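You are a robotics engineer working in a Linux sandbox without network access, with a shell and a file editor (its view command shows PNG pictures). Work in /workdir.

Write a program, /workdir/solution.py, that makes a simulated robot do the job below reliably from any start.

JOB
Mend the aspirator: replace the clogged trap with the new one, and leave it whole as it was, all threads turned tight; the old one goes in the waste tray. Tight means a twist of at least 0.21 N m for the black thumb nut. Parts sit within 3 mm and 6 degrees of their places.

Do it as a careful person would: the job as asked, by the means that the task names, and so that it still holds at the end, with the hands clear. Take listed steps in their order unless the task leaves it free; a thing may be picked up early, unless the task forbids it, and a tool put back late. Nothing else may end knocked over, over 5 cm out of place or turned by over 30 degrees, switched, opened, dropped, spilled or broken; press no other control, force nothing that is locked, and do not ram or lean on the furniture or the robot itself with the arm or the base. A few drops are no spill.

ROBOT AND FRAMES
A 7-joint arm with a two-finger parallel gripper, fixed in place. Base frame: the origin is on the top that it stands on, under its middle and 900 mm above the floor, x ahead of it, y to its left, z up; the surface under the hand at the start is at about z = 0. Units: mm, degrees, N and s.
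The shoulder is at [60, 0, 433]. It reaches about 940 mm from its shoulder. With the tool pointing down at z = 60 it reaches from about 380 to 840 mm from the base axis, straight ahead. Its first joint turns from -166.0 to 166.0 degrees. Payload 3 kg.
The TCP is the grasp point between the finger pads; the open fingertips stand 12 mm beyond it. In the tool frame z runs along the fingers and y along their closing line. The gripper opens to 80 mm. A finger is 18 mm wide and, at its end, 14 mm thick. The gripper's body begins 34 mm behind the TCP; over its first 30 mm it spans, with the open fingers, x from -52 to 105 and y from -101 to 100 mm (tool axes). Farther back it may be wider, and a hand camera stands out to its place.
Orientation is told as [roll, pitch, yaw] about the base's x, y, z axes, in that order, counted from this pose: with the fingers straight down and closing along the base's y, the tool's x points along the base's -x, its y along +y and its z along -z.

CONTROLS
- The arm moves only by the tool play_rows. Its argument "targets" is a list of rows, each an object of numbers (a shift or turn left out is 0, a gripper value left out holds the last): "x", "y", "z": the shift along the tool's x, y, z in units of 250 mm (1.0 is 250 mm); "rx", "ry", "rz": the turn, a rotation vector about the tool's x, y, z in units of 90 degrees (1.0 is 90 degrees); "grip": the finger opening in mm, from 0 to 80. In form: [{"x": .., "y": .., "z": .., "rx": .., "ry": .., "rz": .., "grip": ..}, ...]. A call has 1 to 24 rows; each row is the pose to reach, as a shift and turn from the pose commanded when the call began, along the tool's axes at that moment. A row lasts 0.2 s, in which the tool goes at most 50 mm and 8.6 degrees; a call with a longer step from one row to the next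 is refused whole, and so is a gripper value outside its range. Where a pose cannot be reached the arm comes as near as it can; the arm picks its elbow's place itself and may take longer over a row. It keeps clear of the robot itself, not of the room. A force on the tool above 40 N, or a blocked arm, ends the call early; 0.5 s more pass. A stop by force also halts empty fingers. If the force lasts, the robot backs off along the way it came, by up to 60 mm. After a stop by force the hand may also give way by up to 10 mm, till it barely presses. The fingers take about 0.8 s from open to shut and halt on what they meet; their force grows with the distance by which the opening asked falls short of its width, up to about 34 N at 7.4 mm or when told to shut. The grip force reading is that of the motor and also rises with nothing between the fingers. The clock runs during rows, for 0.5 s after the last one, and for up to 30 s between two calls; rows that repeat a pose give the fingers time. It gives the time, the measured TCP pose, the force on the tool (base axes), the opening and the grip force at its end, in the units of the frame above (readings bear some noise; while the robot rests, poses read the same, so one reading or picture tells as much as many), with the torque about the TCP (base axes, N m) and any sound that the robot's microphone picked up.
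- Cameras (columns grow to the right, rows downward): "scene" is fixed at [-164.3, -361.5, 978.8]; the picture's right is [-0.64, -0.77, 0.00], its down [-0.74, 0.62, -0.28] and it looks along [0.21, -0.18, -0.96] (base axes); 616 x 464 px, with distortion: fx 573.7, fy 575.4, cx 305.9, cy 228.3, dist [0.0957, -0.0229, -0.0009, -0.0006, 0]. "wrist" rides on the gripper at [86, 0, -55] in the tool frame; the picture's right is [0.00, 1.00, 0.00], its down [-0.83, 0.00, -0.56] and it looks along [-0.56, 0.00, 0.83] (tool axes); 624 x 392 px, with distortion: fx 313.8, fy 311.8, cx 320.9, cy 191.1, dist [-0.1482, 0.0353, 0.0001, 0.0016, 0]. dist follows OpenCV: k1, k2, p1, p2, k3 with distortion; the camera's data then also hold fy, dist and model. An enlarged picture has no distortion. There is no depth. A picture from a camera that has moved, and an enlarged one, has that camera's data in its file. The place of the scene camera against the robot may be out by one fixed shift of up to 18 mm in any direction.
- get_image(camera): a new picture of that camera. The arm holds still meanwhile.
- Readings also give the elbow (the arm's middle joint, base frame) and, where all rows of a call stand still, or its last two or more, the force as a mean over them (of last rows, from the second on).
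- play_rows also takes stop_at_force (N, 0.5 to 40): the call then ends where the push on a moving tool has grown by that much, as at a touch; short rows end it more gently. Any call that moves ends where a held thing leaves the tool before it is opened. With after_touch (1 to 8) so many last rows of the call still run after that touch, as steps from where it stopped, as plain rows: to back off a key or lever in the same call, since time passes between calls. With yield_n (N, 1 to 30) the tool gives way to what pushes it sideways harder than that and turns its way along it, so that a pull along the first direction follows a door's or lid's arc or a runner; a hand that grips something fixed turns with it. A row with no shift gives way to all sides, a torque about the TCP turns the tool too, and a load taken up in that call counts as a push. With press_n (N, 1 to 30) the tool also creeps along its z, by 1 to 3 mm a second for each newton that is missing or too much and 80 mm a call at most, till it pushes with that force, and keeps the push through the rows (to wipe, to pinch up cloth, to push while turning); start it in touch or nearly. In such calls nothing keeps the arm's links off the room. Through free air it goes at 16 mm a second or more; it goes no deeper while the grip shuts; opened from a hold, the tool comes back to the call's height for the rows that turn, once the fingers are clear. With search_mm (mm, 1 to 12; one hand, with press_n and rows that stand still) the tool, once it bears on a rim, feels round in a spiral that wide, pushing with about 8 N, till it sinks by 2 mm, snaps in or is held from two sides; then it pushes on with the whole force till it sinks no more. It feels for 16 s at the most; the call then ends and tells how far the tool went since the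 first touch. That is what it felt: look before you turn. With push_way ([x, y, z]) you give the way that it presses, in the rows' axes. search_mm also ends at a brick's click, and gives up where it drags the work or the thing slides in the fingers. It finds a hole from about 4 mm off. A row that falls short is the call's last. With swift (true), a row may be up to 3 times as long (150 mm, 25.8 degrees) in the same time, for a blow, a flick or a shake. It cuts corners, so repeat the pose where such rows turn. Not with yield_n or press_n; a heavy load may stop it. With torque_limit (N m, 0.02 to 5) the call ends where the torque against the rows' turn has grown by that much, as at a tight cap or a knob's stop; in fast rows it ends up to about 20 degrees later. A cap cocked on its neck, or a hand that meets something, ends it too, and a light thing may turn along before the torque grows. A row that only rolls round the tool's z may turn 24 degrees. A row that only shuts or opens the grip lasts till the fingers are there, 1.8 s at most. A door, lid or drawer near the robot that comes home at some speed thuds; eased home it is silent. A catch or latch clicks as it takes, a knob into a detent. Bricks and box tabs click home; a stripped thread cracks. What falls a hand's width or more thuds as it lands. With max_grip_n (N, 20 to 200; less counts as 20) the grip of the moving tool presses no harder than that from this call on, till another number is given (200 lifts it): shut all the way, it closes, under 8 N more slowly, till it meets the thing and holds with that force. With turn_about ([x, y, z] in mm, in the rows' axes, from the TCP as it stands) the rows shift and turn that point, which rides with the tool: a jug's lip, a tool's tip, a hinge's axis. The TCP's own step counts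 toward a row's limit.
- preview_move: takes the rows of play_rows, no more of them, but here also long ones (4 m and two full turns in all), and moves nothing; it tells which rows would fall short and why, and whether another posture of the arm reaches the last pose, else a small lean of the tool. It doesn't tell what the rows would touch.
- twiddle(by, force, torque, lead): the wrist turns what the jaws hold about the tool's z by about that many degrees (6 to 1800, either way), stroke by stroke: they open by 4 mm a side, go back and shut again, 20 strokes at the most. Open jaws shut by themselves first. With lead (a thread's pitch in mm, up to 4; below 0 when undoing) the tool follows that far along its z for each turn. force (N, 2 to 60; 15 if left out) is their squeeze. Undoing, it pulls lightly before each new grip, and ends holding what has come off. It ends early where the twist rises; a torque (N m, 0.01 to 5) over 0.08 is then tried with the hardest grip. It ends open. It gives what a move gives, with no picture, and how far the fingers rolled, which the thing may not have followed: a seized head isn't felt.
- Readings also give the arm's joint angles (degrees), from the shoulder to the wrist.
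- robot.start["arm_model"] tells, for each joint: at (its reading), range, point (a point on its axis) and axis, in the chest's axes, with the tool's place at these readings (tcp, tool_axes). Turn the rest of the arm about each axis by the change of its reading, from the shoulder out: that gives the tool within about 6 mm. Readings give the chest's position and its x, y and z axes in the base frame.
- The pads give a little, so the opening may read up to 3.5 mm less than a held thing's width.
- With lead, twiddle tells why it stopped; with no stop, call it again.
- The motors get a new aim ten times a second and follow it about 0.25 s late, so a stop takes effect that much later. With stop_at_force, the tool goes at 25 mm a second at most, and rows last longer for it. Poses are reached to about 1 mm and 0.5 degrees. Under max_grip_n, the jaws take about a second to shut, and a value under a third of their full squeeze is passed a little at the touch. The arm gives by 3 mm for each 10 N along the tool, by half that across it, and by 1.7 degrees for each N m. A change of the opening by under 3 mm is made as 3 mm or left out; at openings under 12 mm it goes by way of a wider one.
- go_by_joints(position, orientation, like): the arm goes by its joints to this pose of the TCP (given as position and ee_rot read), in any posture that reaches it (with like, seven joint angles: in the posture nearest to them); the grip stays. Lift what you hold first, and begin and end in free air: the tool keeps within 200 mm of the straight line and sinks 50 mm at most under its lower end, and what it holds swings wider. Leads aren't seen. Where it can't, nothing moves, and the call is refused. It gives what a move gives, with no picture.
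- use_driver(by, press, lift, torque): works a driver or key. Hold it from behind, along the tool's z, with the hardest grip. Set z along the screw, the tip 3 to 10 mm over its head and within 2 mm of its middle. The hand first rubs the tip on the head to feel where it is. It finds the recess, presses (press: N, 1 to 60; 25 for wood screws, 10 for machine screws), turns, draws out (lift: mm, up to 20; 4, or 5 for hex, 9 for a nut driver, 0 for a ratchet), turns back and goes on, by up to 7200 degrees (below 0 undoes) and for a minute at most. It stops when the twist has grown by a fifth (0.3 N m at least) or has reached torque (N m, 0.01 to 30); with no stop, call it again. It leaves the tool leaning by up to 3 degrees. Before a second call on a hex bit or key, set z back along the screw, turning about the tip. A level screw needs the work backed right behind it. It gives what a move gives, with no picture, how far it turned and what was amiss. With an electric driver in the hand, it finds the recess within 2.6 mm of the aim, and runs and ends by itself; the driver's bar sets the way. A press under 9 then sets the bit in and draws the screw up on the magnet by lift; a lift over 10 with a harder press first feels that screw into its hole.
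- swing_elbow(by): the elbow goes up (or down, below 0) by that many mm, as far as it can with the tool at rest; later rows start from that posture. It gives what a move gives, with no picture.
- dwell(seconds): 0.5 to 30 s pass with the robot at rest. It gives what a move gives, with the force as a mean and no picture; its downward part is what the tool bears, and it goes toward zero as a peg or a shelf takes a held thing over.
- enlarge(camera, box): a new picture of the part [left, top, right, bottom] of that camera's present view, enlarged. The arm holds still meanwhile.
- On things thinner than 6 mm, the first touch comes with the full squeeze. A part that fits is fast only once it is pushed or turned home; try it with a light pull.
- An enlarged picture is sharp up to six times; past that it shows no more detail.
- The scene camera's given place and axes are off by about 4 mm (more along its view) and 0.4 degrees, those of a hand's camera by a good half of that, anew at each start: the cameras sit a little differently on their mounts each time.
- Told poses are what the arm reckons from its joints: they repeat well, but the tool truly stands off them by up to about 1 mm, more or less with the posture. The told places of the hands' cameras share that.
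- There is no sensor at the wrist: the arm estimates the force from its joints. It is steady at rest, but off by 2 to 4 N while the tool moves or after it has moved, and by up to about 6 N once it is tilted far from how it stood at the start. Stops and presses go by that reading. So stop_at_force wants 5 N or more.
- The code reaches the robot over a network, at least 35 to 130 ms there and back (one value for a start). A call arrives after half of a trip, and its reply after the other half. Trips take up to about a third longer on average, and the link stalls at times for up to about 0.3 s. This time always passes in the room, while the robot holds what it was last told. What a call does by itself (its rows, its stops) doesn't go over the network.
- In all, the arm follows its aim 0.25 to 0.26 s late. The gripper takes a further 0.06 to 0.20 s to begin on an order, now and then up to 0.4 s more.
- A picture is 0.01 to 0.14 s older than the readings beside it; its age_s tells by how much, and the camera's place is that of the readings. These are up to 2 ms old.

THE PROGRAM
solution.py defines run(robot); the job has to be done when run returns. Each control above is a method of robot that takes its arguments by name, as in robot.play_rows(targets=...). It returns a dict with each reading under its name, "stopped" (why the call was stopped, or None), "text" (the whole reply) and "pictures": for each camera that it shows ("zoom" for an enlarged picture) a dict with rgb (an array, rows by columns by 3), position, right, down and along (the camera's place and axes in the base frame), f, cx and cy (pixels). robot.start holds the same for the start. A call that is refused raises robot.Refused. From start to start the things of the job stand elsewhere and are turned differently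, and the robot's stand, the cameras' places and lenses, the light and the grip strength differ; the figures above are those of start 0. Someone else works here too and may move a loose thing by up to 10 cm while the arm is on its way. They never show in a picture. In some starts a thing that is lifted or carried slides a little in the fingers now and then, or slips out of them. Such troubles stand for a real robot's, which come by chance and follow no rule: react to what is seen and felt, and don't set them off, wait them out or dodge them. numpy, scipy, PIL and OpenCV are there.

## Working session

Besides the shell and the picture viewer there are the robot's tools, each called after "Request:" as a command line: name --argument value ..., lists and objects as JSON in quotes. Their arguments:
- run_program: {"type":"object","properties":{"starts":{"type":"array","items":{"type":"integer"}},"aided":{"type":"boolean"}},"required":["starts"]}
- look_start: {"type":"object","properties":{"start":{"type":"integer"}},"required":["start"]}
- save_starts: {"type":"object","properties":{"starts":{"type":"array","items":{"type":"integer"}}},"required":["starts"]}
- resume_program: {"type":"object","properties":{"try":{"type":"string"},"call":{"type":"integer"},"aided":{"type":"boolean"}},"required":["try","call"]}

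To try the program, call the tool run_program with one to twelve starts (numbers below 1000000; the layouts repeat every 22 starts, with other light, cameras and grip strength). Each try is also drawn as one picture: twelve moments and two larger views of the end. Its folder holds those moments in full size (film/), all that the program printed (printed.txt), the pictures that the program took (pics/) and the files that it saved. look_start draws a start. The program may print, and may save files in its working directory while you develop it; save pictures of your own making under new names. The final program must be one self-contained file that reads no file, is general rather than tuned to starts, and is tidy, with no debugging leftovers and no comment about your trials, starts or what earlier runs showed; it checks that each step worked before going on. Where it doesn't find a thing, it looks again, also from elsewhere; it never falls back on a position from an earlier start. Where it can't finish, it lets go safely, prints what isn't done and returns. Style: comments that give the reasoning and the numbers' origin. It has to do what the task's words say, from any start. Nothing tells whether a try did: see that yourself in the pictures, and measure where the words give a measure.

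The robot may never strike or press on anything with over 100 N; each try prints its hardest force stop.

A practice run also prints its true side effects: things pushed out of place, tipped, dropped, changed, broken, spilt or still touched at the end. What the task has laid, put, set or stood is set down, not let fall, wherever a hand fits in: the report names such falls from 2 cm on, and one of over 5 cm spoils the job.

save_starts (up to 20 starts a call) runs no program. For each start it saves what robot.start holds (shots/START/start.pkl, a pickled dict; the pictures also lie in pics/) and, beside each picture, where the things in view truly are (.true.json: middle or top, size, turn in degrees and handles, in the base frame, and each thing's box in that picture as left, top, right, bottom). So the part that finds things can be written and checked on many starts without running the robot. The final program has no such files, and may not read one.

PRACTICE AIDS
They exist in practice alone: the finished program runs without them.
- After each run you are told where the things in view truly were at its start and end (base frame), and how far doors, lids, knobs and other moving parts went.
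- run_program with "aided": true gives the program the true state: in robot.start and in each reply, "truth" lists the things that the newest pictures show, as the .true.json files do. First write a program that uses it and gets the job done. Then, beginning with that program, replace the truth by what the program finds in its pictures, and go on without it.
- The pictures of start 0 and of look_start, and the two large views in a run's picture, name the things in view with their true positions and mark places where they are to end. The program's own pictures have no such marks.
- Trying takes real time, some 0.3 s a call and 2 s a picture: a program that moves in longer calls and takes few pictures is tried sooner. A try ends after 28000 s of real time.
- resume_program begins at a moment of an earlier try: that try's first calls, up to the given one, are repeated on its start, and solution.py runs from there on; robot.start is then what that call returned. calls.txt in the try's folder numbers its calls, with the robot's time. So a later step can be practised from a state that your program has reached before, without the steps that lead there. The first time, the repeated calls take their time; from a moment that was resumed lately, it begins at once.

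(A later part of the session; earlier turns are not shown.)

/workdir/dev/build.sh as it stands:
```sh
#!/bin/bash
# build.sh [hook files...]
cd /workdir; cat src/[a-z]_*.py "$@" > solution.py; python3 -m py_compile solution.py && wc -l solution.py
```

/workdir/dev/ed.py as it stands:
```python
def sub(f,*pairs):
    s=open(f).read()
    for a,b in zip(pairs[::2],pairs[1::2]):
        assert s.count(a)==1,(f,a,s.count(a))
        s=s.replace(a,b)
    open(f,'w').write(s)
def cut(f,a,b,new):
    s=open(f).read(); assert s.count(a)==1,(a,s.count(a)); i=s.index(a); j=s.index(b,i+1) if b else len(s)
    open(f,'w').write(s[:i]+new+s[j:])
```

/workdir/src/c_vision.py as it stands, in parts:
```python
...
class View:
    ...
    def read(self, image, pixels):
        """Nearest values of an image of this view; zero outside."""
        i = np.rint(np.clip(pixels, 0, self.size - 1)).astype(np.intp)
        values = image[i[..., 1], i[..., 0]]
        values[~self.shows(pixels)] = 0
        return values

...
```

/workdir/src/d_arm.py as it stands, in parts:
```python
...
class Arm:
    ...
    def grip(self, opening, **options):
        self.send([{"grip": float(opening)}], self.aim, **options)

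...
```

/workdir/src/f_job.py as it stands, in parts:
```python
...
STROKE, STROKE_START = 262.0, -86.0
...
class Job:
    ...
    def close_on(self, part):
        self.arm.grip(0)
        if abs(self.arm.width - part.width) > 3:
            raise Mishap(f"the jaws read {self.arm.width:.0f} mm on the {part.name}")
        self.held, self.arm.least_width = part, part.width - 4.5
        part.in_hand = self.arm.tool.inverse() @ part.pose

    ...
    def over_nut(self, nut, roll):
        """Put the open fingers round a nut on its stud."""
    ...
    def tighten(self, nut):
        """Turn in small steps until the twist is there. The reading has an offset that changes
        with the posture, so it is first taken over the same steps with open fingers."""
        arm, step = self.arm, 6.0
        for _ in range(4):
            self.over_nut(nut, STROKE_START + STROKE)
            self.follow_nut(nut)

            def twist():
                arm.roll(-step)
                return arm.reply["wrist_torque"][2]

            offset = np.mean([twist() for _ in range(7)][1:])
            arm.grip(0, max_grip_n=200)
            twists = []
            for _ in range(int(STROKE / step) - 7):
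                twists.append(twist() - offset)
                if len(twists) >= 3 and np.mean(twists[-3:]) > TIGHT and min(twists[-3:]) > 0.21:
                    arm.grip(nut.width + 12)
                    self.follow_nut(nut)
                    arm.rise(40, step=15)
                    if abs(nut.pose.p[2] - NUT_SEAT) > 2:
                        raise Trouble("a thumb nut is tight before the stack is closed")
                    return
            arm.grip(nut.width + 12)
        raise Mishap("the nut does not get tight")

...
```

View /workdir/start0/pics/000_scene.png

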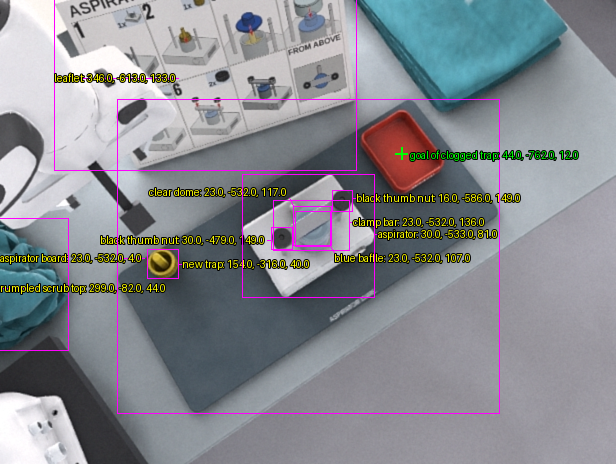

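```bash
cd /workdir; ls runs; ls runs/011_start16; grep -n "tighten" runs/011_start16/trace.txt | cut -c1-170 | head -90
```

```text
002_start1
004_start1
005_start1
006_start4
007_start1
008_start4
009_start4
010_start0
010_start3
010_start6
010_start9
011_start0
011_start13
011_start16
011_start4
012_start12
012_start21
013_start10
013_start11
013_start21
calls.txt
film
film.png
log.pkl
pics
printed.txt
solution.py
trace.txt
583:893.5 tighten_both/tighten/over_nut/go/travel/move [53.8, 0.4, 176.2] [0.1, 0.2, 85.4] F [1.0, 0.8, 2.0] T 0.13 w 40.5 q [17, 135]  
584:894.3 tighten_both/tighten/over_nut/settle/move [53.5, 0.1, 175.9] [0.1, 0.2, 85.3] F [0.7, -0.3, 1.7] T 0.14 w 40.5 q [17, 135]  
585:896.4 tighten_both/tighten/over_nut/settle [53.5, -0.2, 175.9] [0.1, 0.2, 85.4] F [2.0, 1.2, 1.2] T 0.09 w 40.5 q [17, 135]  
586:898.4 tighten_both/tighten/over_nut/settle [54.3, 0.4, 176.4] [0.1, 0.2, 85.4] F [0.0, 1.0, 1.2] T 0.1 w 40.5 q [17, 135]  
587:900.4 tighten_both/tighten/over_nut/settle [54.1, -0.5, 176.3] [0.1, 0.2, 85.4] F [0.7, 0.3, 0.0] T 0.15 w 40.5 q [17, 135]  
588:902.1 tighten_both/tighten/over_nut/move [53.9, -0.6, 156.1] [0.1, 0.1, 85.3] F [1.9, 1.7, 2.3] T 0.2 w 40.5 q [15, 134]  
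589:903.0 tighten_both/tighten/over_nut/settle/move [53.9, -0.6, 156.3] [0.1, 0.2, 85.4] F [1.8, 1.7, 2.3] T 0.19 w 40.5 q [15, 134]  
590:905.1 tighten_both/tighten/over_nut/settle [54.0, -0.2, 156.3] [0.1, 0.2, 85.4] F [1.0, 0.1, -0.3] T 0.13 w 40.5 q [16, 134]  
591:  fit 115 tighten_both/tighten/follow_nut/see NUT q 0.72 board [53.8, 0.32, 141.44] d [-0.2, 0.32, 0.14] tilt 0.0 hand [-0.21, -0.53, 14.86]
592:906.1 tighten_both/tighten/follow_nut/move [54.0, -0.2, 156.3] [0.1, 0.2, 85.4] F [0.9, 0.1, -0.2] T 0.13 w 40.5 q [16, 134]  
593:907.0 tighten_both/tighten/twist/roll [54.0, -0.3, 156.2] [0.0, 0.1, 79.3] F [1.1, -0.4, 3.1] T 0.1 w 40.5 q [15, 134]  
594:907.8 tighten_both/tighten/twist/roll [54.0, -0.2, 156.1] [0.0, 0.1, 73.1] F [-0.3, 0.2, 0.9] T 0.11 w 40.5 q [14, 134]  
595:908.6 tighten_both/tighten/twist/roll [54.0, -0.4, 156.0] [0.0, 0.1, 67.4] F [0.5, 1.3, 1.5] T 0.11 w 40.5 q [13, 134]  
596:909.5 tighten_both/tighten/twist/roll [53.9, -0.2, 156.5] [0.0, 0.1, 61.2] F [1.1, 0.9, 1.8] T 0.18 w 40.5 q [12, 134]  
597:910.3 tighten_both/tighten/twist/roll [54.0, -0.4, 156.3] [0.0, 0.1, 55.3] F [1.5, 0.5, 1.1] T 0.15 w 40.5 q [10, 135]  
598:911.1 tighten_both/tighten/twist/roll [54.0, -0.4, 156.2] [0.0, 0.1, 49.4] F [-0.3, -0.7, 1.7] T 0.16 w 40.5 q [9, 135]  
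599:911.9 tighten_both/tighten/twist/roll [54.0, -0.1, 156.1] [0.0, 0.1, 43.2] F [0.2, 0.1, 0.6] T 0.14 w 40.5 q [8, 135]  
600:913.0 tighten_both/tighten/grip [54.2, 0.3, 156.0] [-0.1, 0.1, 43.3] F [1.6, -0.8, 0.3] T 0.14 w 27.3 q [8, 135]  
601:913.8 tighten_both/tighten/twist/roll [54.2, 0.3, 156.0] [-0.1, 0.1, 37.6] F [1.7, -2.8, 1.4] T 0.14 w 27.3 q [7, 135]  
602:914.6 tighten_both/tighten/twist/roll [54.2, 0.3, 156.0] [-0.1, 0.1, 31.3] F [3.9, -2.2, 2.2] T 0.09 w 27.3 q [6, 135]  
603:915.6 tighten_both/tighten/twist/roll [54.2, 0.3, 156.0] [-0.1, 0.1, 25.6] F [1.9, -4.0, 1.7] T 0.23 w 27.3 q [5, 135]  
604:916.6 tighten_both/tighten/twist/roll [54.2, 0.3, 155.9] [-0.1, 0.1, 19.6] F [2.6, -3.5, 0.4] T 0.21 w 27.3 q [3, 135]  
605:917.4 tighten_both/tighten/twist/roll [54.1, 0.3, 155.9] [-0.1, 0.1, 13.2] F [2.3, -4.2, 1.9] T 0.18 w 27.3 q [2, 135]  
606:918.2 tighten_both/tighten/twist/roll [54.1, 0.2, 155.9] [-0.1, 0.1, 7.4] F [0.6, -0.8, -0.4] T 0.25 w 27.3 q [1, 135]  
607:919.1 tighten_both/tighten/twist/roll [54.1, 0.2, 155.9] [-0.1, 0.1, 1.5] F [2.5, 0.8, 0.4] T 0.25 w 27.3 q [0, 135]  
608:919.9 tighten_both/tighten/twist/roll [54.1, 0.2, 155.8] [-0.1, 0.1, -4.8] F [1.2, 0.3, -0.4] T 0.22 w 27.3 q [-1, 135]  
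609:920.8 tighten_both/tighten/twist/roll [54.1, 0.2, 155.8] [-0.1, 0.1, -10.7] F [1.8, 0.3, 0.7] T 0.24 w 27.3 q [-2, 135]  
610:922.4 tighten_both/tighten/twist/roll [54.1, 0.2, 155.8] [-0.1, 0.1, -16.6] F [1.0, 0.3, -1.9] T 0.27 w 27.3 q [-3, 135]  
611:923.2 tighten_both/tighten/twist/roll [54.1, 0.2, 155.8] [-0.1, 0.1, -22.8] F [1.2, 0.3, -0.5] T 0.2 w 27.3 q [-4, 135]  
612:924.1 tighten_both/tighten/twist/roll [54.1, 0.2, 155.7] [-0.1, 0.1, -28.6] F [-2.2, 1.0, -1.6] T 0.14 w 27.3 q [-5, 135]  
613:924.9 tighten_both/tighten/twist/roll [54.1, 0.2, 155.7] [-0.1, 0.1, -34.7] F [1.4, 0.9, 1.2] T 0.15 w 27.3 q [-6, 135]  
614:926.5 tighten_both/tighten/twist/roll [54.1, 0.2, 155.7] [-0.1, 0.1, -40.6] F [0.2, 0.1, 0.7] T 0.18 w 27.3 q [-8, 135]  
615:927.3 tighten_both/tighten/twist/roll [54.1, 0.2, 155.7] [-0.1, 0.1, -46.9] F [0.2, 0.0, -1.9] T 0.22 w 27.3 q [-9, 135]  
616:928.2 tighten_both/tighten/twist/roll [54.1, 0.2, 155.7] [-0.1, 0.1, -52.6] F [0.3, -0.6, -2.4] T 0.17 w 27.3 q [-10, 134]  
617:929.0 tighten_both/tighten/twist/roll [54.1, 0.3, 155.6] [-0.1, 0.1, -58.6] F [1.4, -1.6, -2.3] T 0.17 w 27.3 q [-11, 134]  
618:929.8 tighten_both/tighten/twist/roll [54.1, 0.3, 155.6] [-0.1, 0.1, -64.5] F [-0.3, -0.5, -3.6] T 0.14 w 27.3 q [-12, 134]  
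619:930.9 tighten_both/tighten/twist/roll [54.0, 0.2, 155.6] [-0.1, -0.1, -70.7] F [1.8, -1.6, -4.5] T 0.23 w 27.3 q [-13, 134]  
620:931.7 tighten_both/tighten/twist/roll [54.0, 0.3, 155.6] [-0.1, 0.0, -76.4] F [-0.4, -1.3, -2.0] T 0.29 w 27.3 q [-14, 134]  
621:932.6 tighten_both/tighten/twist/roll [54.0, 0.3, 155.6] [-0.1, 0.0, -82.4] F [1.4, -0.8, -3.4] T 0.24 w 27.3 q [-16, 134]  
622:933.6 tighten_both/tighten/twist/roll [54.0, 0.3, 155.6] [-0.1, 0.0, -88.2] F [1.1, -0.5, -1.2] T 0.31 w 27.3 q [-17, 134]  
623:934.5 tighten_both/tighten/twist/roll [54.1, 0.3, 155.6] [-0.1, 0.1, -94.2] F [-0.5, -0.4, -1.3] T 0.31 w 27.3 q [-18, 134]  
624:935.3 tighten_both/tighten/twist/roll [54.0, 0.3, 155.6] [0.0, -0.1, -100.0] F [0.5, -1.3, -5.6] T 0.44 w 27.3 q [-19, 134]  
625:936.2 tighten_both/tighten/twist/roll [54.0, 0.3, 155.6] [-0.1, 0.0, -106.2] F [1.8, -0.2, -2.8] T 0.54 w 27.3 q [-20, 134]  
626:937.0 tighten_both/tighten/twist/roll [54.0, 0.3, 155.6] [-0.1, 0.0, -111.8] F [0.3, -0.1, -2.7] T 0.52 w 27.3 q [-21, 134]  
627:937.9 tighten_both/tighten/twist/roll [54.0, 0.3, 155.6] [-0.1, -0.1, -117.8] F [-0.5, -2.2, -3.3] T 0.62 w 27.3 q [-21, 134]  
628:939.9 tighten_both/tighten/grip [53.9, -0.6, 156.5] [0.0, -0.2, -118.7] F [0.9, 1.9, 1.6] T 0.27 w 40.2 q [-21, 134]  
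629:  fit 116 tighten_both/tighten/follow_nut/see NUT q 0.77 board [54.85, -0.06, 140.78] d [0.85, -0.06, -0.66] tilt 0.0 hand [-0.6, 0.88, 15.72]
630:941.1 tighten_both/tighten/follow_nut/move [53.9, -0.5, 155.3] [0.0, -0.2, -118.7] F [1.1, 1.8, 2.0] T 0.29 w 40.2 q [-21, 134]  
631:942.4 tighten_both/tighten/rise/move [53.9, -0.5, 195.8] [0.0, -0.2, -118.7] F [1.5, -0.1, -1.7] T 0.02 w 40.2 q [-26, 135]  
632:946.7 tighten_both/tighten/over_nut/go/travel/move [-21.0, -0.3, 192.0] [-0.1, 0.1, 23.0] F [1.5, 0.7, 0.9] T 0.09 w 40.2 q [-5, 150]  
633:948.9 tighten_both/tighten/over_nut/go/travel/move [-54.7, 0.1, 190.4] [-0.1, 0.2, 86.4] F [0.7, -0.3, 0.9] T 0.24 w 40.2 q [1, 156]  
634:950.0 tighten_both/tighten/over_nut/go/travel/move [-54.6, 0.3, 175.8] [-0.1, 0.2, 86.2] F [0.3, 0.7, 0.8] T 0.33 w 40.2 q [1, 156]  
635:950.8 tighten_both/tighten/over_nut/settle/move [-54.6, 0.3, 176.0] [-0.1, 0.2, 86.2] F [0.3, 0.7, 0.6] T 0.33 w 40.2 q [1, 156]  
636:952.9 tighten_both/tighten/over_nut/settle [-53.8, 0.3, 175.8] [-0.1, 0.2, 86.2] F [2.1, 0.6, 0.4] T 0.22 w 40.2 q [1, 156]  
637:954.5 tighten_both/tighten/over_nut/move [-54.0, 0.4, 155.7] [-0.1, 0.2, 86.2] F [-0.8, 0.6, 0.6] T 0.23 w 40.2 q [3, 155]  
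638:955.3 tighten_both/tighten/over_nut/settle/move [-54.1, 0.2, 155.8] [-0.1, 0.2, 86.2] F [-0.8, 0.6, 0.6] T 0.23 w 40.2 q [3, 155]  
639:957.3 tighten_both/tighten/over_nut/settle [-54.3, -0.1, 155.7] [-0.1, 0.2, 86.2] F [0.6, 1.3, 2.0] T 0.14 w 40.2 q [3, 155]  
640:  fit 117 tighten_both/tighten/follow_nut/see NUT q 0.71 board [-54.66, 0.34, 141.38] d [-0.66, 0.34, -0.05] tilt 0.0 hand [-0.4, -0.43, 14.32]
641:958.4 tighten_both/tighten/follow_nut/move [-54.3, -0.1, 155.7] [-0.1, 0.2, 86.2] F [0.6, 1.3, 2.0] T 0.14 w 40.2 q [3, 155]  
642:959.2 tighten_both/tighten/twist/roll [-54.5, -0.3, 155.7] [-0.1, 0.2, 80.3] F [-0.4, 1.6, 0.0] T 0.16 w 40.2 q [1, 155]  
643:960.0 tighten_both/tighten/twist/roll [-54.5, -0.6, 155.6] [-0.1, 0.2, 74.4] F [-1.7, 0.4, -0.7] T 0.09 w 40.2 q [0, 155]  
644:960.9 tighten_both/tighten/twist/roll [-54.5, -0.5, 155.5] [-0.2, 0.2, 68.4] F [2.3, -0.4, 1.0] T 0.05 w 40.2 q [0, 155]  
645:961.7 tighten_both/tighten/twist/roll [-54.5, -0.3, 155.5] [-0.1, 0.1, 62.4] F [-0.2, 0.7, 1.4] T 0.09 w 40.2 q [-1, 155]  
646:962.5 tighten_both/tighten/twist/roll [-54.5, -0.4, 155.4] [-0.2, 0.1, 56.2] F [0.4, -0.3, 0.3] T 0.02 w 40.2 q [-2, 155]  
647:963.3 tighten_both/tighten/twist/roll [-54.5, -0.5, 155.4] [-0.2, 0.1, 50.3] F [1.3, 1.5, 1.0] T 0.07 w 40.2 q [-3, 155]  
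648:964.2 tighten_both/tighten/twist/roll [-54.5, -0.5, 155.4] [-0.2, 0.1, 44.0] F [1.3, -0.1, 0.7] T 0.09 w 40.2 q [-4, 155]  
649:965.6 tighten_both/tighten/grip [-53.9, 0.3, 155.3] [-0.2, 0.1, 44.1] F [2.4, -1.8, 0.2] T 0.16 w 28.6 q [-4, 155]  
650:966.4 tighten_both/tighten/twist/roll [-53.9, 0.3, 155.3] [-0.2, 0.1, 38.5] F [1.1, 0.5, 1.6] T 0.31 w 28.6 q [-5, 155]  
651:967.3 tighten_both/tighten/twist/roll [-54.0, 0.3, 155.2] [-0.2, 0.2, 32.4] F [1.4, 1.9, 0.8] T 0.23 w 28.6 q [-6, 155]  
652:968.1 tighten_both/tighten/twist/roll [-54.0, 0.3, 155.2] [-0.2, 0.2, 26.5] F [1.7, 1.4, 0.2] T 0.23 w 28.6 q [-8, 155]  
653:969.0 tighten_both/tighten/twist/roll [-54.0, 0.3, 155.2] [-0.2, 0.2, 20.4] F [0.4, 0.6, -0.9] T 0.18 w 28.6 q [-9, 155]  
654:969.8 tighten_both/tighten/twist/roll [-54.0, 0.3, 155.2] [-0.2, 0.2, 14.4] F [1.5, 0.3, 0.5] T 0.18 w 28.6 q [-10, 155]  
655:970.6 tighten_both/tighten/twist/roll [-54.0, 0.3, 155.2] [-0.2, 0.2, 8.6] F [-1.1, 1.0, 0.1] T 0.23 w 28.6 q [-11, 155]  
656:971.5 tighten_both/tighten/twist/roll [-54.0, 0.3, 155.1] [-0.2, 0.2, 2.5] F [-0.8, 3.2, 0.3] T 0.23 w 28.6 q [-12, 155]  
657:972.4 tighten_both/tighten/twist/roll [-54.0, 0.3, 155.1] [-0.3, 0.3, -3.5] F [2.3, 2.1, -0.5] T 0.19 w 28.6 q [-13, 154]  
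658:973.2 tighten_both/tighten/twist/roll [-54.0, 0.3, 155.1] [-0.3, 0.3, -9.4] F [-0.9, 0.8, 0.3] T 0.31 w 28.6 q [-14, 154]  
659:974.0 tighten_both/tighten/twist/roll [-54.0, 0.3, 155.1] [-0.3, 0.3, -15.3] F [2.0, 0.9, -0.6] T 0.31 w 28.6 q [-16, 154]  
660:974.9 tighten_both/tighten/twist/roll [-54.0, 0.3, 155.1] [-0.3, 0.1, -21.5] F [0.0, 0.7, 0.5] T 0.33 w 28.6 q [-16, 154]  
661:976.5 tighten_both/tighten/twist/roll [-54.0, 0.3, 155.0] [-0.4, 0.2, -27.6] F [-0.2, 0.9, -1.4] T 0.2 w 28.6 q [-18, 154]  
662:977.4 tighten_both/tighten/twist/roll [-54.0, 0.3, 155.1] [-0.2, 0.1, -33.3] F [-0.2, -0.9, -2.3] T 0.36 w 28.4 q [-19, 154]  
663:978.2 tighten_both/tighten/twist/roll [-54.0, 0.3, 155.1] [-0.3, 0.2, -39.2] F [-0.2, -1.9, -7.2] T 0.31 w 28.4 q [-20, 154]  
664:979.0 tighten_both/tighten/twist/roll [-54.1, 0.3, 155.1] [-0.3, 0.0, -45.3] F [-0.5, 1.5, -4.3] T 0.39 w 28.4 q [-21, 154]  
665:979.9 tighten_both/tighten/twist/roll [-54.1, 0.3, 155.0] [-0.3, 0.1, -51.5] F [-0.9, -1.4, -5.5] T 0.37 w 28.4 q [-22, 154]  
666:980.7 tighten_both/tighten/twist/roll [-54.1, 0.3, 155.0] [-0.3, 0.2, -57.3] F [-1.3, 0.7, -4.7] T 0.44 w 28.4 q [-23, 154]  
667:981.5 tighten_both/tighten/twist/roll [-54.1, 0.3, 155.0] [-0.3, -0.1, -63.2] F [-1.1, -0.2, -5.4] T 0.53 w 28.4 q [-24, 154]  
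668:983.7 tighten_both/tighten/grip [-54.0, 0.2, 154.1] [-0.2, -0.1, -63.9] F [1.3, -0.3, 0.9] T 0.2 w 40.5 q [-23, 154]  
669:  fit 118 tighten_both/tighten/follow_nut/see NUT q 0.76 board [-53.1, 0.74, 140.64] d [0.9, 0.74, -0.74] tilt 0.0 hand [-1.04, 0.04, 13.46]
670:984.7 tighten_both/tighten/follow_nut/move [-53.9, 0.2, 155.1] [-0.2, -0.1, -63.8] F [2.0, 0.5, -0.4] T 0.17 w 40.5 q [-24, 154]  
671:986.0 tighten_both/tighten/rise/move [-54.7, 0.1, 195.0] [-0.3, -0.1, -63.8] F [-0.3, 0.3, -1.9] T 0.16 w 40.5 q [-35, 156]  
672:990.3 tighten_both/tighten/over_nut/go/travel/move [48.2, 0.2, 190.6] [0.3, 0.2, 77.7] F [3.0, 2.1, 1.1] T 0.12 w 40.5 q [-9, 137]  
```

```bash
cd /workdir && cat > dev/p1.py <<'EOF'
exec(open('dev/ed.py').read())
sub('src/f_job.py',
'''        self.arm.grip(0)
        if abs(self.arm.width - part.width) > 3:''','''        self.arm.grip(0, max_grip_n=200)
        if abs(self.arm.width - part.width) > 3:''',
'''        for _ in range(4):
            self.over_nut(nut, STROKE_START + STROKE)''','''        for squeeze in (26, 26, 26, 200):  # at 26 N the nut slips round from about 0.6 N m on
            self.over_nut(nut, STROKE_START + STROKE)''',
'''            arm.grip(0, max_grip_n=200)
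            twists = []''','''            arm.grip(0, max_grip_n=squeeze)
            twists = []''')
EOF
python3 dev/p1.py && dev/build.sh dev/hook.py; nproc; free -g | head -2
```

```text
1316 solution.py
2
               total        used        free      shared  buff/cache   available
Mem:               3           0           3           0           0           3
```

Request:
run_program --starts '[22,23,24,25,26,27,28,29,30,31,32,33]'

```text
start 22: the program ran to its end; ended at 630 s after 451 calls; force stops 0; side effects: none; picture: runs/014_start22/film.png
truly, at the start (base frame, mm): new trap middle [154.0, -316.0, 40.0], turned 73.0 degrees; blue baffle middle [23.0, -532.0, 107.0], turned -97.0 degrees; clear dome middle [23.0, -532.0, 117.0], turned -97.0 degrees; clamp bar middle [23.0, -532.0, 136.0], turned -97.0 degrees; black thumb nut middle [30.0, -479.0, 149.0], turned -97.0 degrees; black thumb nut middle [16.0, -586.0, 149.0], turned -97.0 degrees; suction waste top [44.0, -762.0, 12.0], turned -97.0 degrees; aspirator middle [30.0, -533.0, 81.0], turned -97.0 degrees; aspirator board middle [23.0, -532.0, 4.0], turned -97.0 degrees; leaflet middle [346.0, -613.0, 133.0], turned -111.0 degrees
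truly, at the end (base frame, mm): blue baffle middle [23.0, -533.0, 107.0], turned -97.0 degrees; clear dome middle [23.0, -533.0, 117.0], turned -97.0 degrees; clamp bar middle [-79.0, -701.0, 13.0], turned -97.0 degrees; black thumb nut middle [6.0, -662.0, 16.0], turned 89.0 degrees; black thumb nut middle [-30.0, -394.0, 16.0], turned 89.0 degrees; clogged trap middle [38.0, -745.0, 44.0], turned -92.0 degrees; suction waste top [44.0, -762.0, 12.0], turned -97.0 degrees; aspirator middle [30.0, -533.0, 81.0], turned -97.0 degrees; aspirator board middle [23.0, -532.0, 4.0], turned -97.0 degrees; waste tray middle [44.0, -762.0, 22.0], turned -97.0 degrees; leaflet middle [346.0, -613.0, 133.0], turned -111.0 degrees
Trying again to fit the dome: the dome is not home
Trying again to fit the dome: the dome is not home
Trying again to fit the dome: the dome is not home
Trying again to fit the dome: the dome is not home
Trying again to fit the dome: the dome is not home
Trying again to fit the dome: the dome is not home
Stopped: it went wrong six times. Not done: fit the dome; fit the clamp bar; screw on the thumb nut; screw on the thumb nut; tighten the thumb nuts.
sim 630.1 real 1562 cpu 42

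start 23: the program ran to its end; ended at 853 s after 579 calls; force stops 0; side effects: none; picture: runs/014_start23/film.png
truly, at the start (base frame, mm): new trap middle [691.0, 254.0, 40.0], turned 174.0 degrees; blue baffle middle [488.0, 255.0, 107.0], turned -144.0 degrees; clear dome middle [488.0, 255.0, 117.0], turned -144.0 degrees; clamp bar middle [488.0, 255.0, 136.0], turned -144.0 degrees; black thumb nut middle [531.0, 287.0, 149.0], turned -144.0 degrees; black thumb nut middle [444.0, 224.0, 149.0], turned -144.0 degrees; suction waste top [334.0, 83.0, 12.0], turned -144.0 degrees; leaflet middle [618.0, -15.0, 133.0], turned -152.0 degrees; waste tray middle [334.0, 83.0, 22.0], turned -144.0 degrees; folded scrub top middle [247.0, -229.0, 29.0], turned -143.0 degrees; folded scrub top middle [254.0, -231.0, 9.0], turned -146.0 degrees
truly, at the end (base frame, mm): blue baffle middle [488.0, 256.0, 107.0], turned -144.0 degrees; clear dome middle [488.0, 255.0, 117.0], turned -144.0 degrees; clamp bar middle [488.0, 255.0, 136.0], turned -144.0 degrees; black thumb nut middle [531.0, 286.0, 149.0], turned 31.0 degrees; black thumb nut middle [444.0, 223.0, 149.0], turned -2.0 degrees; clogged trap middle [365.0, 66.0, 44.0], turned -168.0 degrees; suction waste top [334.0, 83.0, 12.0], turned -144.0 degrees; aspirator middle [492.0, 249.0, 81.0], turned -144.0 degrees; aspirator board middle [487.0, 255.0, 4.0], turned -144.0 degrees; waste tray middle [334.0, 83.0, 22.0], turned -144.0 degrees; leaflet middle [618.0, -15.0, 133.0], turned -152.0 degrees
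sim 853.3 real 2112 cpu 47

start 24: the program ran to its end; ended at 934 s after 621 calls; force stops 0; side effects: none; picture: runs/014_start24/film.png
truly, at the start (base frame, mm): new trap middle [668.0, 316.0, 40.0], turned 45.0 degrees; blue baffle middle [464.0, 278.0, 107.0], turned -140.0 degrees; clear dome middle [464.0, 278.0, 117.0], turned -140.0 degrees; clamp bar middle [465.0, 278.0, 136.0], turned -140.0 degrees; black thumb nut middle [506.0, 313.0, 149.0], turned -140.0 degrees; black thumb nut middle [423.0, 243.0, 149.0], turned -140.0 degrees; suction waste top [325.0, 95.0, 12.0], turned -140.0 degrees; leaflet middle [629.0, -13.0, 133.0], turned -139.0 degrees; aspirator middle [469.0, 273.0, 81.0], turned -140.0 degrees; waste tray middle [325.0, 95.0, 22.0], turned -140.0 degrees; aspirator board middle [464.0, 278.0, 4.0], turned -140.0 degrees
truly, at the end (base frame, mm): blue baffle middle [465.0, 279.0, 107.0], turned -150.0 degrees; clear dome middle [465.0, 279.0, 117.0], turned -140.0 degrees; clamp bar middle [464.0, 279.0, 136.0], turned -140.0 degrees; black thumb nut middle [505.0, 314.0, 149.0], turned 35.0 degrees; black thumb nut middle [423.0, 244.0, 149.0], turned 32.0 degrees; clogged trap middle [356.0, 82.0, 44.0], turned -165.0 degrees; suction waste top [325.0, 95.0, 12.0], turned -140.0 degrees; aspirator middle [469.0, 273.0, 81.0], turned -140.0 degrees; aspirator board middle [464.0, 278.0, 4.0], turned -140.0 degrees; waste tray middle [325.0, 95.0, 22.0], turned -140.0 degrees; leaflet middle [629.0, -13.0, 133.0], turned -139.0 degrees
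sim 933.5 real 2272 cpu 46

start 25: the program ran to its end; ended at 882 s after 612 calls; force stops 0; side effects: none; picture: runs/014_start25/film.png
truly, at the start (base frame, mm): new trap middle [556.0, 544.0, 40.0], turned 143.0 degrees; blue baffle middle [355.0, 376.0, 107.0], turned -124.0 degrees; clear dome middle [355.0, 376.0, 117.0], turned -124.0 degrees; clamp bar middle [355.0, 376.0, 136.0], turned -124.0 degrees; black thumb nut middle [385.0, 421.0, 149.0], turned -124.0 degrees; black thumb nut middle [325.0, 331.0, 149.0], turned -124.0 degrees; suction waste top [270.0, 162.0, 12.0], turned -124.0 degrees; leaflet middle [596.0, 222.0, 133.0], turned -116.0 degrees; waste tray middle [270.0, 162.0, 22.0], turned -124.0 degrees
truly, at the end (base frame, mm): blue baffle middle [355.0, 376.0, 107.0], turned -124.0 degrees; clear dome middle [355.0, 376.0, 117.0], turned -124.0 degrees; clamp bar middle [355.0, 376.0, 136.0], turned -124.0 degrees; black thumb nut middle [385.0, 420.0, 149.0], turned 48.0 degrees; black thumb nut middle [325.0, 331.0, 149.0], turned 39.0 degrees; clogged trap middle [306.0, 155.0, 44.0], turned -153.0 degrees; suction waste top [270.0, 161.0, 12.0], turned -124.0 degrees; aspirator middle [361.0, 371.0, 81.0], turned -124.0 degrees; aspirator board middle [355.0, 376.0, 4.0], turned -124.0 degrees; waste tray middle [270.0, 161.0, 22.0], turned -124.0 degrees; leaflet middle [596.0, 222.0, 133.0], turned -116.0 degrees
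sim 881.8 real 2210 cpu 46

start 26: the program ran to its end; ended at 306 s after 194 calls; force stops 1, the hardest at 43 N; side effects: none; picture: runs/014_start26/film.png
truly, at the start (base frame, mm): new trap middle [552.0, 104.0, 40.0], turned 171.0 degrees; blue baffle middle [435.0, 182.0, 107.0], turned -148.0 degrees; clear dome middle [435.0, 182.0, 117.0], turned -148.0 degrees; clamp bar middle [435.0, 182.0, 136.0], turned -148.0 degrees; black thumb nut middle [481.0, 211.0, 149.0], turned -148.0 degrees; black thumb nut middle [390.0, 153.0, 149.0], turned -148.0 degrees; suction waste top [272.0, 20.0, 12.0], turned -148.0 degrees; aspirator middle [439.0, 176.0, 81.0], turned -148.0 degrees; aspirator board middle [435.0, 182.0, 4.0], turned -148.0 degrees; leaflet middle [627.0, -58.0, 133.0], turned -149.0 degrees
truly, at the end (base frame, mm): new trap middle [552.0, 104.0, 40.0], turned 171.0 degrees; blue baffle middle [435.0, 183.0, 107.0], turned -148.0 degrees; clear dome middle [435.0, 183.0, 117.0], turned -148.0 degrees; clamp bar middle [435.0, 183.0, 136.0], turned -148.0 degrees; black thumb nut middle [545.0, 252.0, 16.0], turned 44.0 degrees; black thumb nut middle [527.0, 320.0, 16.0], turned 40.0 degrees; suction waste top [272.0, 20.0, 12.0], turned -148.0 degrees; aspirator middle [439.0, 176.0, 81.0], turned -148.0 degrees; aspirator board middle [435.0, 183.0, 4.0], turned -148.0 degrees; waste tray middle [272.0, 20.0, 22.0], turned -148.0 degrees; leaflet middle [627.0, -58.0, 133.0], turned -149.0 degrees
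Trying again to take off the thumb nut: it slipped out of the fingers
Trying again to take off the thumb nut: the nut is not seen on its stud
Trying again to take off the thumb nut: the nut is not seen on its stud
Trying again to take off the thumb nut: the nut is not seen on its stud
Trying again to take off the thumb nut: the nut is not seen on its stud
Trying again to take off the thumb nut: the nut is not seen on its stud
Stopped: it went wrong six times. Not done: take off the thumb nut; take off the clamp bar; take off the dome; take off the baffle; put the clogged trap in the tray; fit the new trap; fit the baffle; fit the dome; fit the clamp bar; screw on the thumb nut; screw on the thumb nut; tighten the thumb nuts.
sim 305.8 real 856 cpu 29

start 27: the program ran to its end; ended at 878 s after 591 calls; force stops 0; side effects: none; picture: runs/014_start27/film.png
truly, at the start (base frame, mm): new trap middle [276.0, 714.0, 40.0], turned -54.0 degrees; blue baffle middle [157.0, 507.0, 107.0], turned -98.0 degrees; clear dome middle [157.0, 507.0, 117.0], turned -98.0 degrees; clamp bar middle [157.0, 507.0, 136.0], turned -98.0 degrees; black thumb nut middle [165.0, 560.0, 149.0], turned -98.0 degrees; black thumb nut middle [150.0, 453.0, 149.0], turned -98.0 degrees; suction waste top [176.0, 277.0, 12.0], turned -98.0 degrees; leaflet middle [468.0, 404.0, 133.0], turned -91.0 degrees; waste tray middle [176.0, 277.0, 22.0], turned -98.0 degrees
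truly, at the end (base frame, mm): blue baffle middle [157.0, 507.0, 107.0], turned -128.0 degrees; clear dome middle [158.0, 506.0, 117.0], turned -98.0 degrees; clamp bar middle [158.0, 507.0, 136.0], turned -98.0 degrees; black thumb nut middle [165.0, 560.0, 149.0], turned 84.0 degrees; black thumb nut middle [150.0, 453.0, 149.0], turned 48.0 degrees; clogged trap middle [196.0, 290.0, 44.0], turned -115.0 degrees; suction waste top [176.0, 277.0, 12.0], turned -98.0 degrees; aspirator middle [165.0, 505.0, 81.0], turned -98.0 degrees; aspirator board middle [157.0, 507.0, 4.0], turned -98.0 degrees; waste tray middle [176.0, 277.0, 22.0], turned -98.0 degrees; leaflet middle [468.0, 404.0, 133.0], turned -91.0 degrees
sim 878.2 real 2213 cpu 45

start 28: the program ran to its end; ended at 972 s after 709 calls; force stops 0; side effects: none; picture: runs/014_start28/film.png
truly, at the start (base frame, mm): new trap middle [261.0, -333.0, 40.0], turned -102.0 degrees; blue baffle middle [160.0, -492.0, 107.0], turned -80.0 degrees; clear dome middle [160.0, -492.0, 117.0], turned -80.0 degrees; clamp bar middle [161.0, -492.0, 136.0], turned -80.0 degrees; black thumb nut middle [151.0, -439.0, 149.0], turned -80.0 degrees; black thumb nut middle [170.0, -545.0, 149.0], turned -80.0 degrees; suction waste top [250.0, -704.0, 12.0], turned -80.0 degrees; aspirator middle [168.0, -491.0, 81.0], turned -80.0 degrees; aspirator board middle [161.0, -492.0, 4.0], turned -80.0 degrees
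truly, at the end (base frame, mm): blue baffle middle [161.0, -492.0, 107.0], turned -109.0 degrees; clear dome middle [161.0, -491.0, 117.0], turned -80.0 degrees; clamp bar middle [160.0, -491.0, 136.0], turned -80.0 degrees; black thumb nut middle [151.0, -438.0, 149.0], turned 124.0 degrees; black thumb nut middle [170.0, -545.0, 149.0], turned 51.0 degrees; clogged trap middle [249.0, -704.0, 44.0], turned -75.0 degrees; suction waste top [249.0, -704.0, 12.0], turned -80.0 degrees; aspirator middle [168.0, -490.0, 81.0], turned -80.0 degrees; aspirator board middle [160.0, -492.0, 4.0], turned -80.0 degrees; waste tray middle [249.0, -704.0, 22.0], turned -80.0 degrees; leaflet middle [487.0, -458.0, 133.0], turned -72.0 degrees
sim 972.0 real 2479 cpu 45

start 29: the program ran to its end; ended at 880 s after 608 calls; force stops 0; side effects: none; picture: runs/014_start29/film.png
truly, at the start (base frame, mm): new trap middle [592.0, 440.0, 40.0], turned 174.0 degrees; blue baffle middle [390.0, 386.0, 107.0], turned -127.0 degrees; clear dome middle [390.0, 386.0, 117.0], turned -127.0 degrees; clamp bar middle [390.0, 386.0, 136.0], turned -127.0 degrees; black thumb nut middle [422.0, 429.0, 149.0], turned -127.0 degrees; black thumb nut middle [357.0, 343.0, 149.0], turned -127.0 degrees; suction waste top [294.0, 177.0, 12.0], turned -127.0 degrees; leaflet middle [643.0, 206.0, 133.0], turned -122.0 degrees; waste tray middle [294.0, 177.0, 22.0], turned -127.0 degrees
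truly, at the end (base frame, mm): blue baffle middle [390.0, 386.0, 107.0], turned -148.0 degrees; clear dome middle [390.0, 386.0, 117.0], turned -127.0 degrees; clamp bar middle [390.0, 386.0, 136.0], turned -127.0 degrees; black thumb nut middle [422.0, 429.0, 149.0], turned 61.0 degrees; black thumb nut middle [357.0, 343.0, 149.0], turned -6.0 degrees; clogged trap middle [329.0, 169.0, 44.0], turned -148.0 degrees; suction waste top [294.0, 177.0, 12.0], turned -127.0 degrees; aspirator middle [396.0, 382.0, 81.0], turned -127.0 degrees; aspirator board middle [390.0, 386.0, 4.0], turned -127.0 degrees; waste tray middle [294.0, 177.0, 22.0], turned -127.0 degrees; leaflet middle [643.0, 206.0, 133.0], turned -122.0 degrees
Trying again to fit the clamp bar: the clamp bar met the tip of a stud
sim 879.6 real 2199 cpu 46

start 30: the program ran to its end; ended at 961 s after 699 calls; force stops 0; side effects: none; picture: runs/014_start30/film.png
truly, at the start (base frame, mm): new trap middle [682.0, 388.0, 40.0], turned -96.0 degrees; blue baffle middle [455.0, 300.0, 107.0], turned -137.0 degrees; clear dome middle [455.0, 300.0, 117.0], turned -137.0 degrees; clamp bar middle [455.0, 300.0, 136.0], turned -137.0 degrees; black thumb nut middle [495.0, 336.0, 149.0], turned -137.0 degrees; black thumb nut middle [415.0, 263.0, 149.0], turned -137.0 degrees; suction waste top [324.0, 110.0, 12.0], turned -137.0 degrees
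truly, at the end (base frame, mm): blue baffle middle [455.0, 300.0, 107.0], turned -132.0 degrees; clear dome middle [455.0, 299.0, 117.0], turned -137.0 degrees; clamp bar middle [455.0, 300.0, 136.0], turned -137.0 degrees; black thumb nut middle [495.0, 336.0, 149.0], turned 11.0 degrees; black thumb nut middle [415.0, 263.0, 149.0], turned 10.0 degrees; clogged trap middle [357.0, 97.0, 44.0], turned -162.0 degrees; suction waste top [324.0, 110.0, 12.0], turned -137.0 degrees; aspirator middle [460.0, 294.0, 81.0], turned -137.0 degrees; aspirator board middle [455.0, 300.0, 4.0], turned -137.0 degrees; waste tray middle [324.0, 110.0, 22.0], turned -137.0 degrees; leaflet middle [648.0, 30.0, 133.0], turned -118.0 degrees
Trying again to fit the dome: the dome is not home
Trying again to fit the dome: the dome is not home
Trying again to fit the dome: the dome is not home
Trying again to fit the dome: the dome is not home
Trying again to fit the dome: the dome is not home
sim 961.1 real 2262 cpu 48

start 31: the program ran to its end; ended at 1098 s after 790 calls; force stops 0; side effects: none; picture: runs/014_start31/film.png
truly, at the start (base frame, mm): new trap middle [722.0, 305.0, 40.0], turned 71.0 degrees; blue baffle middle [494.0, 242.0, 107.0], turned -146.0 degrees; clear dome middle [494.0, 242.0, 117.0], turned -146.0 degrees; clamp bar middle [494.0, 242.0, 136.0], turned -146.0 degrees; black thumb nut middle [539.0, 272.0, 149.0], turned -146.0 degrees; black thumb nut middle [449.0, 212.0, 149.0], turned -146.0 degrees; suction waste top [336.0, 75.0, 12.0], turned -146.0 degrees; aspirator middle [498.0, 236.0, 81.0], turned -146.0 degrees; leaflet middle [641.0, -9.0, 133.0], turned -145.0 degrees; waste tray middle [336.0,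 75.0, 22.0], turned -146.0 degrees; aspirator board middle [494.0, 242.0, 4.0], turned -146.0 degrees
truly, at the end (base frame, mm): blue baffle middle [495.0, 242.0, 107.0], turned -147.0 degrees; clear dome middle [495.0, 242.0, 117.0], turned -146.0 degrees; clamp bar middle [495.0, 242.0, 136.0], turned -146.0 degrees; black thumb nut middle [539.0, 272.0, 149.0], turned 93.0 degrees; black thumb nut middle [450.0, 212.0, 149.0], turned 104.0 degrees; clogged trap middle [367.0, 57.0, 44.0], turned -170.0 degrees; suction waste top [336.0, 75.0, 12.0], turned -146.0 degrees; aspirator middle [499.0, 236.0, 81.0], turned -146.0 degrees; aspirator board middle [494.0, 242.0, 4.0], turned -146.0 degrees; waste tray middle [336.0, 75.0, 22.0], turned -146.0 degrees; leaflet middle [641.0, -9.0, 133.0], turned -145.0 degrees
sim 1097.6 real 2752 cpu 46

start 32: the program ran to its end; ended at 941 s after 661 calls; force stops 0; side effects: none; picture: runs/014_start32/film.png
truly, at the start (base frame, mm): new trap middle [168.0, -306.0, 40.0], turned -172.0 degrees; blue baffle middle [114.0, -499.0, 107.0], turned -86.0 degrees; clear dome middle [114.0, -499.0, 117.0], turned -86.0 degrees; clamp bar middle [114.0, -499.0, 136.0], turned -86.0 degrees; black thumb nut middle [110.0, -445.0, 149.0], turned -86.0 degrees; black thumb nut middle [118.0, -553.0, 149.0], turned -86.0 degrees; suction waste top [179.0, -720.0, 12.0], turned -86.0 degrees; aspirator middle [122.0, -498.0, 81.0], turned -86.0 degrees; aspirator board middle [114.0, -499.0, 4.0], turned -86.0 degrees; leaflet middle [436.0, -491.0, 133.0], turned -92.0 degrees
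truly, at the end (base frame, mm): blue baffle middle [114.0, -499.0, 107.0], turned -95.0 degrees; clear dome middle [114.0, -499.0, 117.0], turned -80.0 degrees; clamp bar middle [114.0, -499.0, 136.0], turned -86.0 degrees; black thumb nut middle [111.0, -445.0, 149.0], turned -71.0 degrees; black thumb nut middle [118.0, -552.0, 149.0], turned 52.0 degrees; clogged trap middle [180.0, -720.0, 44.0], turned -80.0 degrees; suction waste top [179.0, -720.0, 12.0], turned -86.0 degrees; aspirator middle [122.0, -498.0, 81.0], turned -86.0 degrees; aspirator board middle [114.0, -499.0, 4.0], turned -86.0 degrees; waste tray middle [179.0, -720.0, 22.0], turned -86.0 degrees; leaflet middle [436.0, -491.0, 133.0], turned -92.0 degrees
Trying again to fit the dome: the dome is not home
sim 941.2 real 2339 cpu 45

start 33: the program ran to its end; ended at 1099 s after 795 calls; force stops 0; side effects: none; picture: runs/014_start33/film.png
truly, at the start (base frame, mm): new trap middle [259.0, -719.0, 40.0], turned -85.0 degrees; blue baffle middle [197.0, -470.0, 107.0], turned 122.0 degrees; clear dome middle [197.0, -470.0, 117.0], turned 122.0 degrees; clamp bar middle [197.0, -471.0, 136.0], turned 122.0 degrees; black thumb nut middle [226.0, -516.0, 149.0], turned 122.0 degrees; black thumb nut middle [168.0, -425.0, 149.0], turned 122.0 degrees; aspirator middle [191.0, -474.0, 81.0], turned 122.0 degrees; aspirator board middle [197.0, -470.0, 4.0], turned 122.0 degrees
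truly, at the end (base frame, mm): blue baffle middle [197.0, -471.0, 107.0], turned 121.0 degrees; clear dome middle [198.0, -471.0, 117.0], turned 122.0 degrees; clamp bar middle [197.0, -471.0, 136.0], turned 122.0 degrees; black thumb nut middle [226.0, -516.0, 149.0], turned 2.0 degrees; black thumb nut middle [168.0, -425.0, 149.0], turned -118.0 degrees; clogged trap middle [38.0, -319.0, 44.0], turned 86.0 degrees; suction waste top [35.0, -307.0, 12.0], turned 122.0 degrees; aspirator middle [191.0, -475.0, 81.0], turned 122.0 degrees; aspirator board middle [197.0, -470.0, 4.0], turned 122.0 degrees; waste tray middle [35.0, -307.0, 22.0], turned 122.0 degrees; leaflet middle [-28.0, -671.0, 133.0], turned 114.0 degrees
sim 1099.0 real 2780 cpu 46
```

```bash
cd /workdir && grep -h "fit_in/see DOME" runs/014_start*/trace.txt | cut -c1-150; echo; grep -n "fit_in/see" runs/014_start22/trace.txt | cut -c1-150 | head -4;  echo; grep -n -B14 -A22 "left the tool" runs/014_start26/trace.txt | cut -c1-250 | head -70
```

```text
  fit 69 fit_in/see DOME q 0.82 board [0.83, -0.18, 99.67] d [0.83, -0.18, -3.33] tilt 0.0 hand [-1.46, -0.92, 99.33]
  fit 73 fit_in/see DOME q 0.84 board [-0.29, -0.01, 99.79] d [-0.29, -0.01, -3.21] tilt 0.0 hand [-0.17, -0.39, 99.01]
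  fit 77 fit_in/see DOME q 0.85 board [0.4, -0.34, 100.15] d [0.4, -0.34, -2.85] tilt 0.0 hand [-0.88, -0.7, 98.05]
  fit 81 fit_in/see DOME q 0.85 board [1.22, 0.21, 100.05] d [1.22, 0.21, -2.95] tilt 0.0 hand [-0.99, 0.8, 98.55]
  fit 85 fit_in/see DOME q 0.81 board [-0.15, -0.07, 99.26] d [-0.15, -0.07, -3.74] tilt 0.0 hand [0.19, -0.06, 98.94]
  fit 89 fit_in/see DOME q 0.79 board [-0.08, -0.22, 99.77] d [-0.08, -0.22, -3.23] tilt 0.0 hand [0.39, 0.11, 98.63]
  fit 69 fit_in/see DOME q 0.80 board [-0.67, -0.02, 103.22] d [-0.67, -0.02, 0.22] tilt 0.0 hand [-0.71, 0.35, 95.38]
  fit 74 fit_in/see DOME q 0.85 board [-1.14, 0.53, 103.08] d [-1.14, 0.53, 0.08] tilt 0.0 hand [-0.61, -0.79, 95.62]
  fit 69 fit_in/see DOME q 0.79 board [-0.01, -0.03, 102.81] d [-0.01, -0.03, -0.19] tilt 0.0 hand [-0.44, -0.01, 95.79]
  fit 69 fit_in/see DOME q 0.77 board [-0.04, -0.37, 102.82] d [-0.04, -0.37, -0.18] tilt 0.0 hand [-0.26, 0.3, 95.28]
  fit 69 fit_in/see DOME q 0.87 board [0.29, 0.8, 103.26] d [0.29, 0.8, 0.26] tilt 0.0 hand [0.05, 0.03, 95.75]
  fit 74 fit_in/see DOME q 0.86 board [0.13, 0.18, 102.82] d [0.13, 0.18, -0.18] tilt 0.0 hand [-0.26, 0.01, 95.78]
  fit 69 fit_in/see DOME q 0.85 board [-0.11, 0.35, 99.86] d [-0.11, 0.35, -3.14] tilt 0.0 hand [-0.89, -0.76, 98.03]
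  fit 73 fit_in/see DOME q 0.86 board [0.54, 0.17, 99.3] d [0.54, 0.17, -3.7] tilt 0.0 hand [-0.52, -0.21, 99.7]
  fit 77 fit_in/see DOME q 0.85 board [-0.47, 0.17, 99.76] d [-0.47, 0.17, -3.24] tilt 0.0 hand [-1.56, 0.57, 98.83]
  fit 81 fit_in/see DOME q 0.86 board [-0.71, 0.09, 99.9] d [-0.71, 0.09, -3.1] tilt 0.0 hand [-0.41, 1.03, 99.0]
  fit 85 fit_in/see DOME q 0.86 board [-0.24, -0.02, 99.67] d [-0.24, -0.02, -3.33] tilt 0.0 hand [-1.03, 0.62, 99.02]
  fit 89 fit_in/see DOME q 0.84 board [0.24, 0.2, 103.33] d [0.24, 0.2, 0.33] tilt 0.0 hand [-0.0, -0.15, 94.78]
  fit 69 fit_in/see DOME q 0.77 board [-0.74, 0.43, 102.96] d [-0.74, 0.43, -0.04] tilt 0.0 hand [-1.11, -0.31, 95.54]
  fit 69 fit_in/see DOME q 0.87 board [0.15, 0.32, 99.81] d [0.15, 0.32, -3.19] tilt 0.0 hand [-1.31, 0.02, 99.88]
  fit 73 fit_in/see DOME q 0.82 board [0.22, 0.04, 103.12] d [0.22, 0.04, 0.12] tilt 0.0 hand [-0.13, -0.04, 96.98]
  fit 69 fit_in/see DOME q 0.87 board [-0.67, -0.69, 102.98] d [-0.67, -0.69, -0.02] tilt 0.0 hand [-0.19, -0.11, 95.33]

303:  fit 59 fit_in/see TRAP q 0.84 board [0.49, -0.28, 54.0] d [0.49, -0.28, -0.5] tilt 0.0 hand [0.13, -0.29, 136.1]
332:  fit 64 fit_in/see BAFFLE q 0.90 board [0.55, -0.36, 91.3] d [0.55, -0.36, 0.3] tilt 0.0 hand [-1.54, -0.66, 103.09]
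360:  fit 69 fit_in/see DOME q 0.82 board [0.83, -0.18, 99.67] d [0.83, -0.18, -3.33] tilt 0.0 hand [-1.46, -0.92, 99.33]
385:  fit 73 fit_in/see DOME q 0.84 board [-0.29, -0.01, 99.79] d [-0.29, -0.01, -3.21] tilt 0.0 hand [-0.17, -0.39, 99.01]
```

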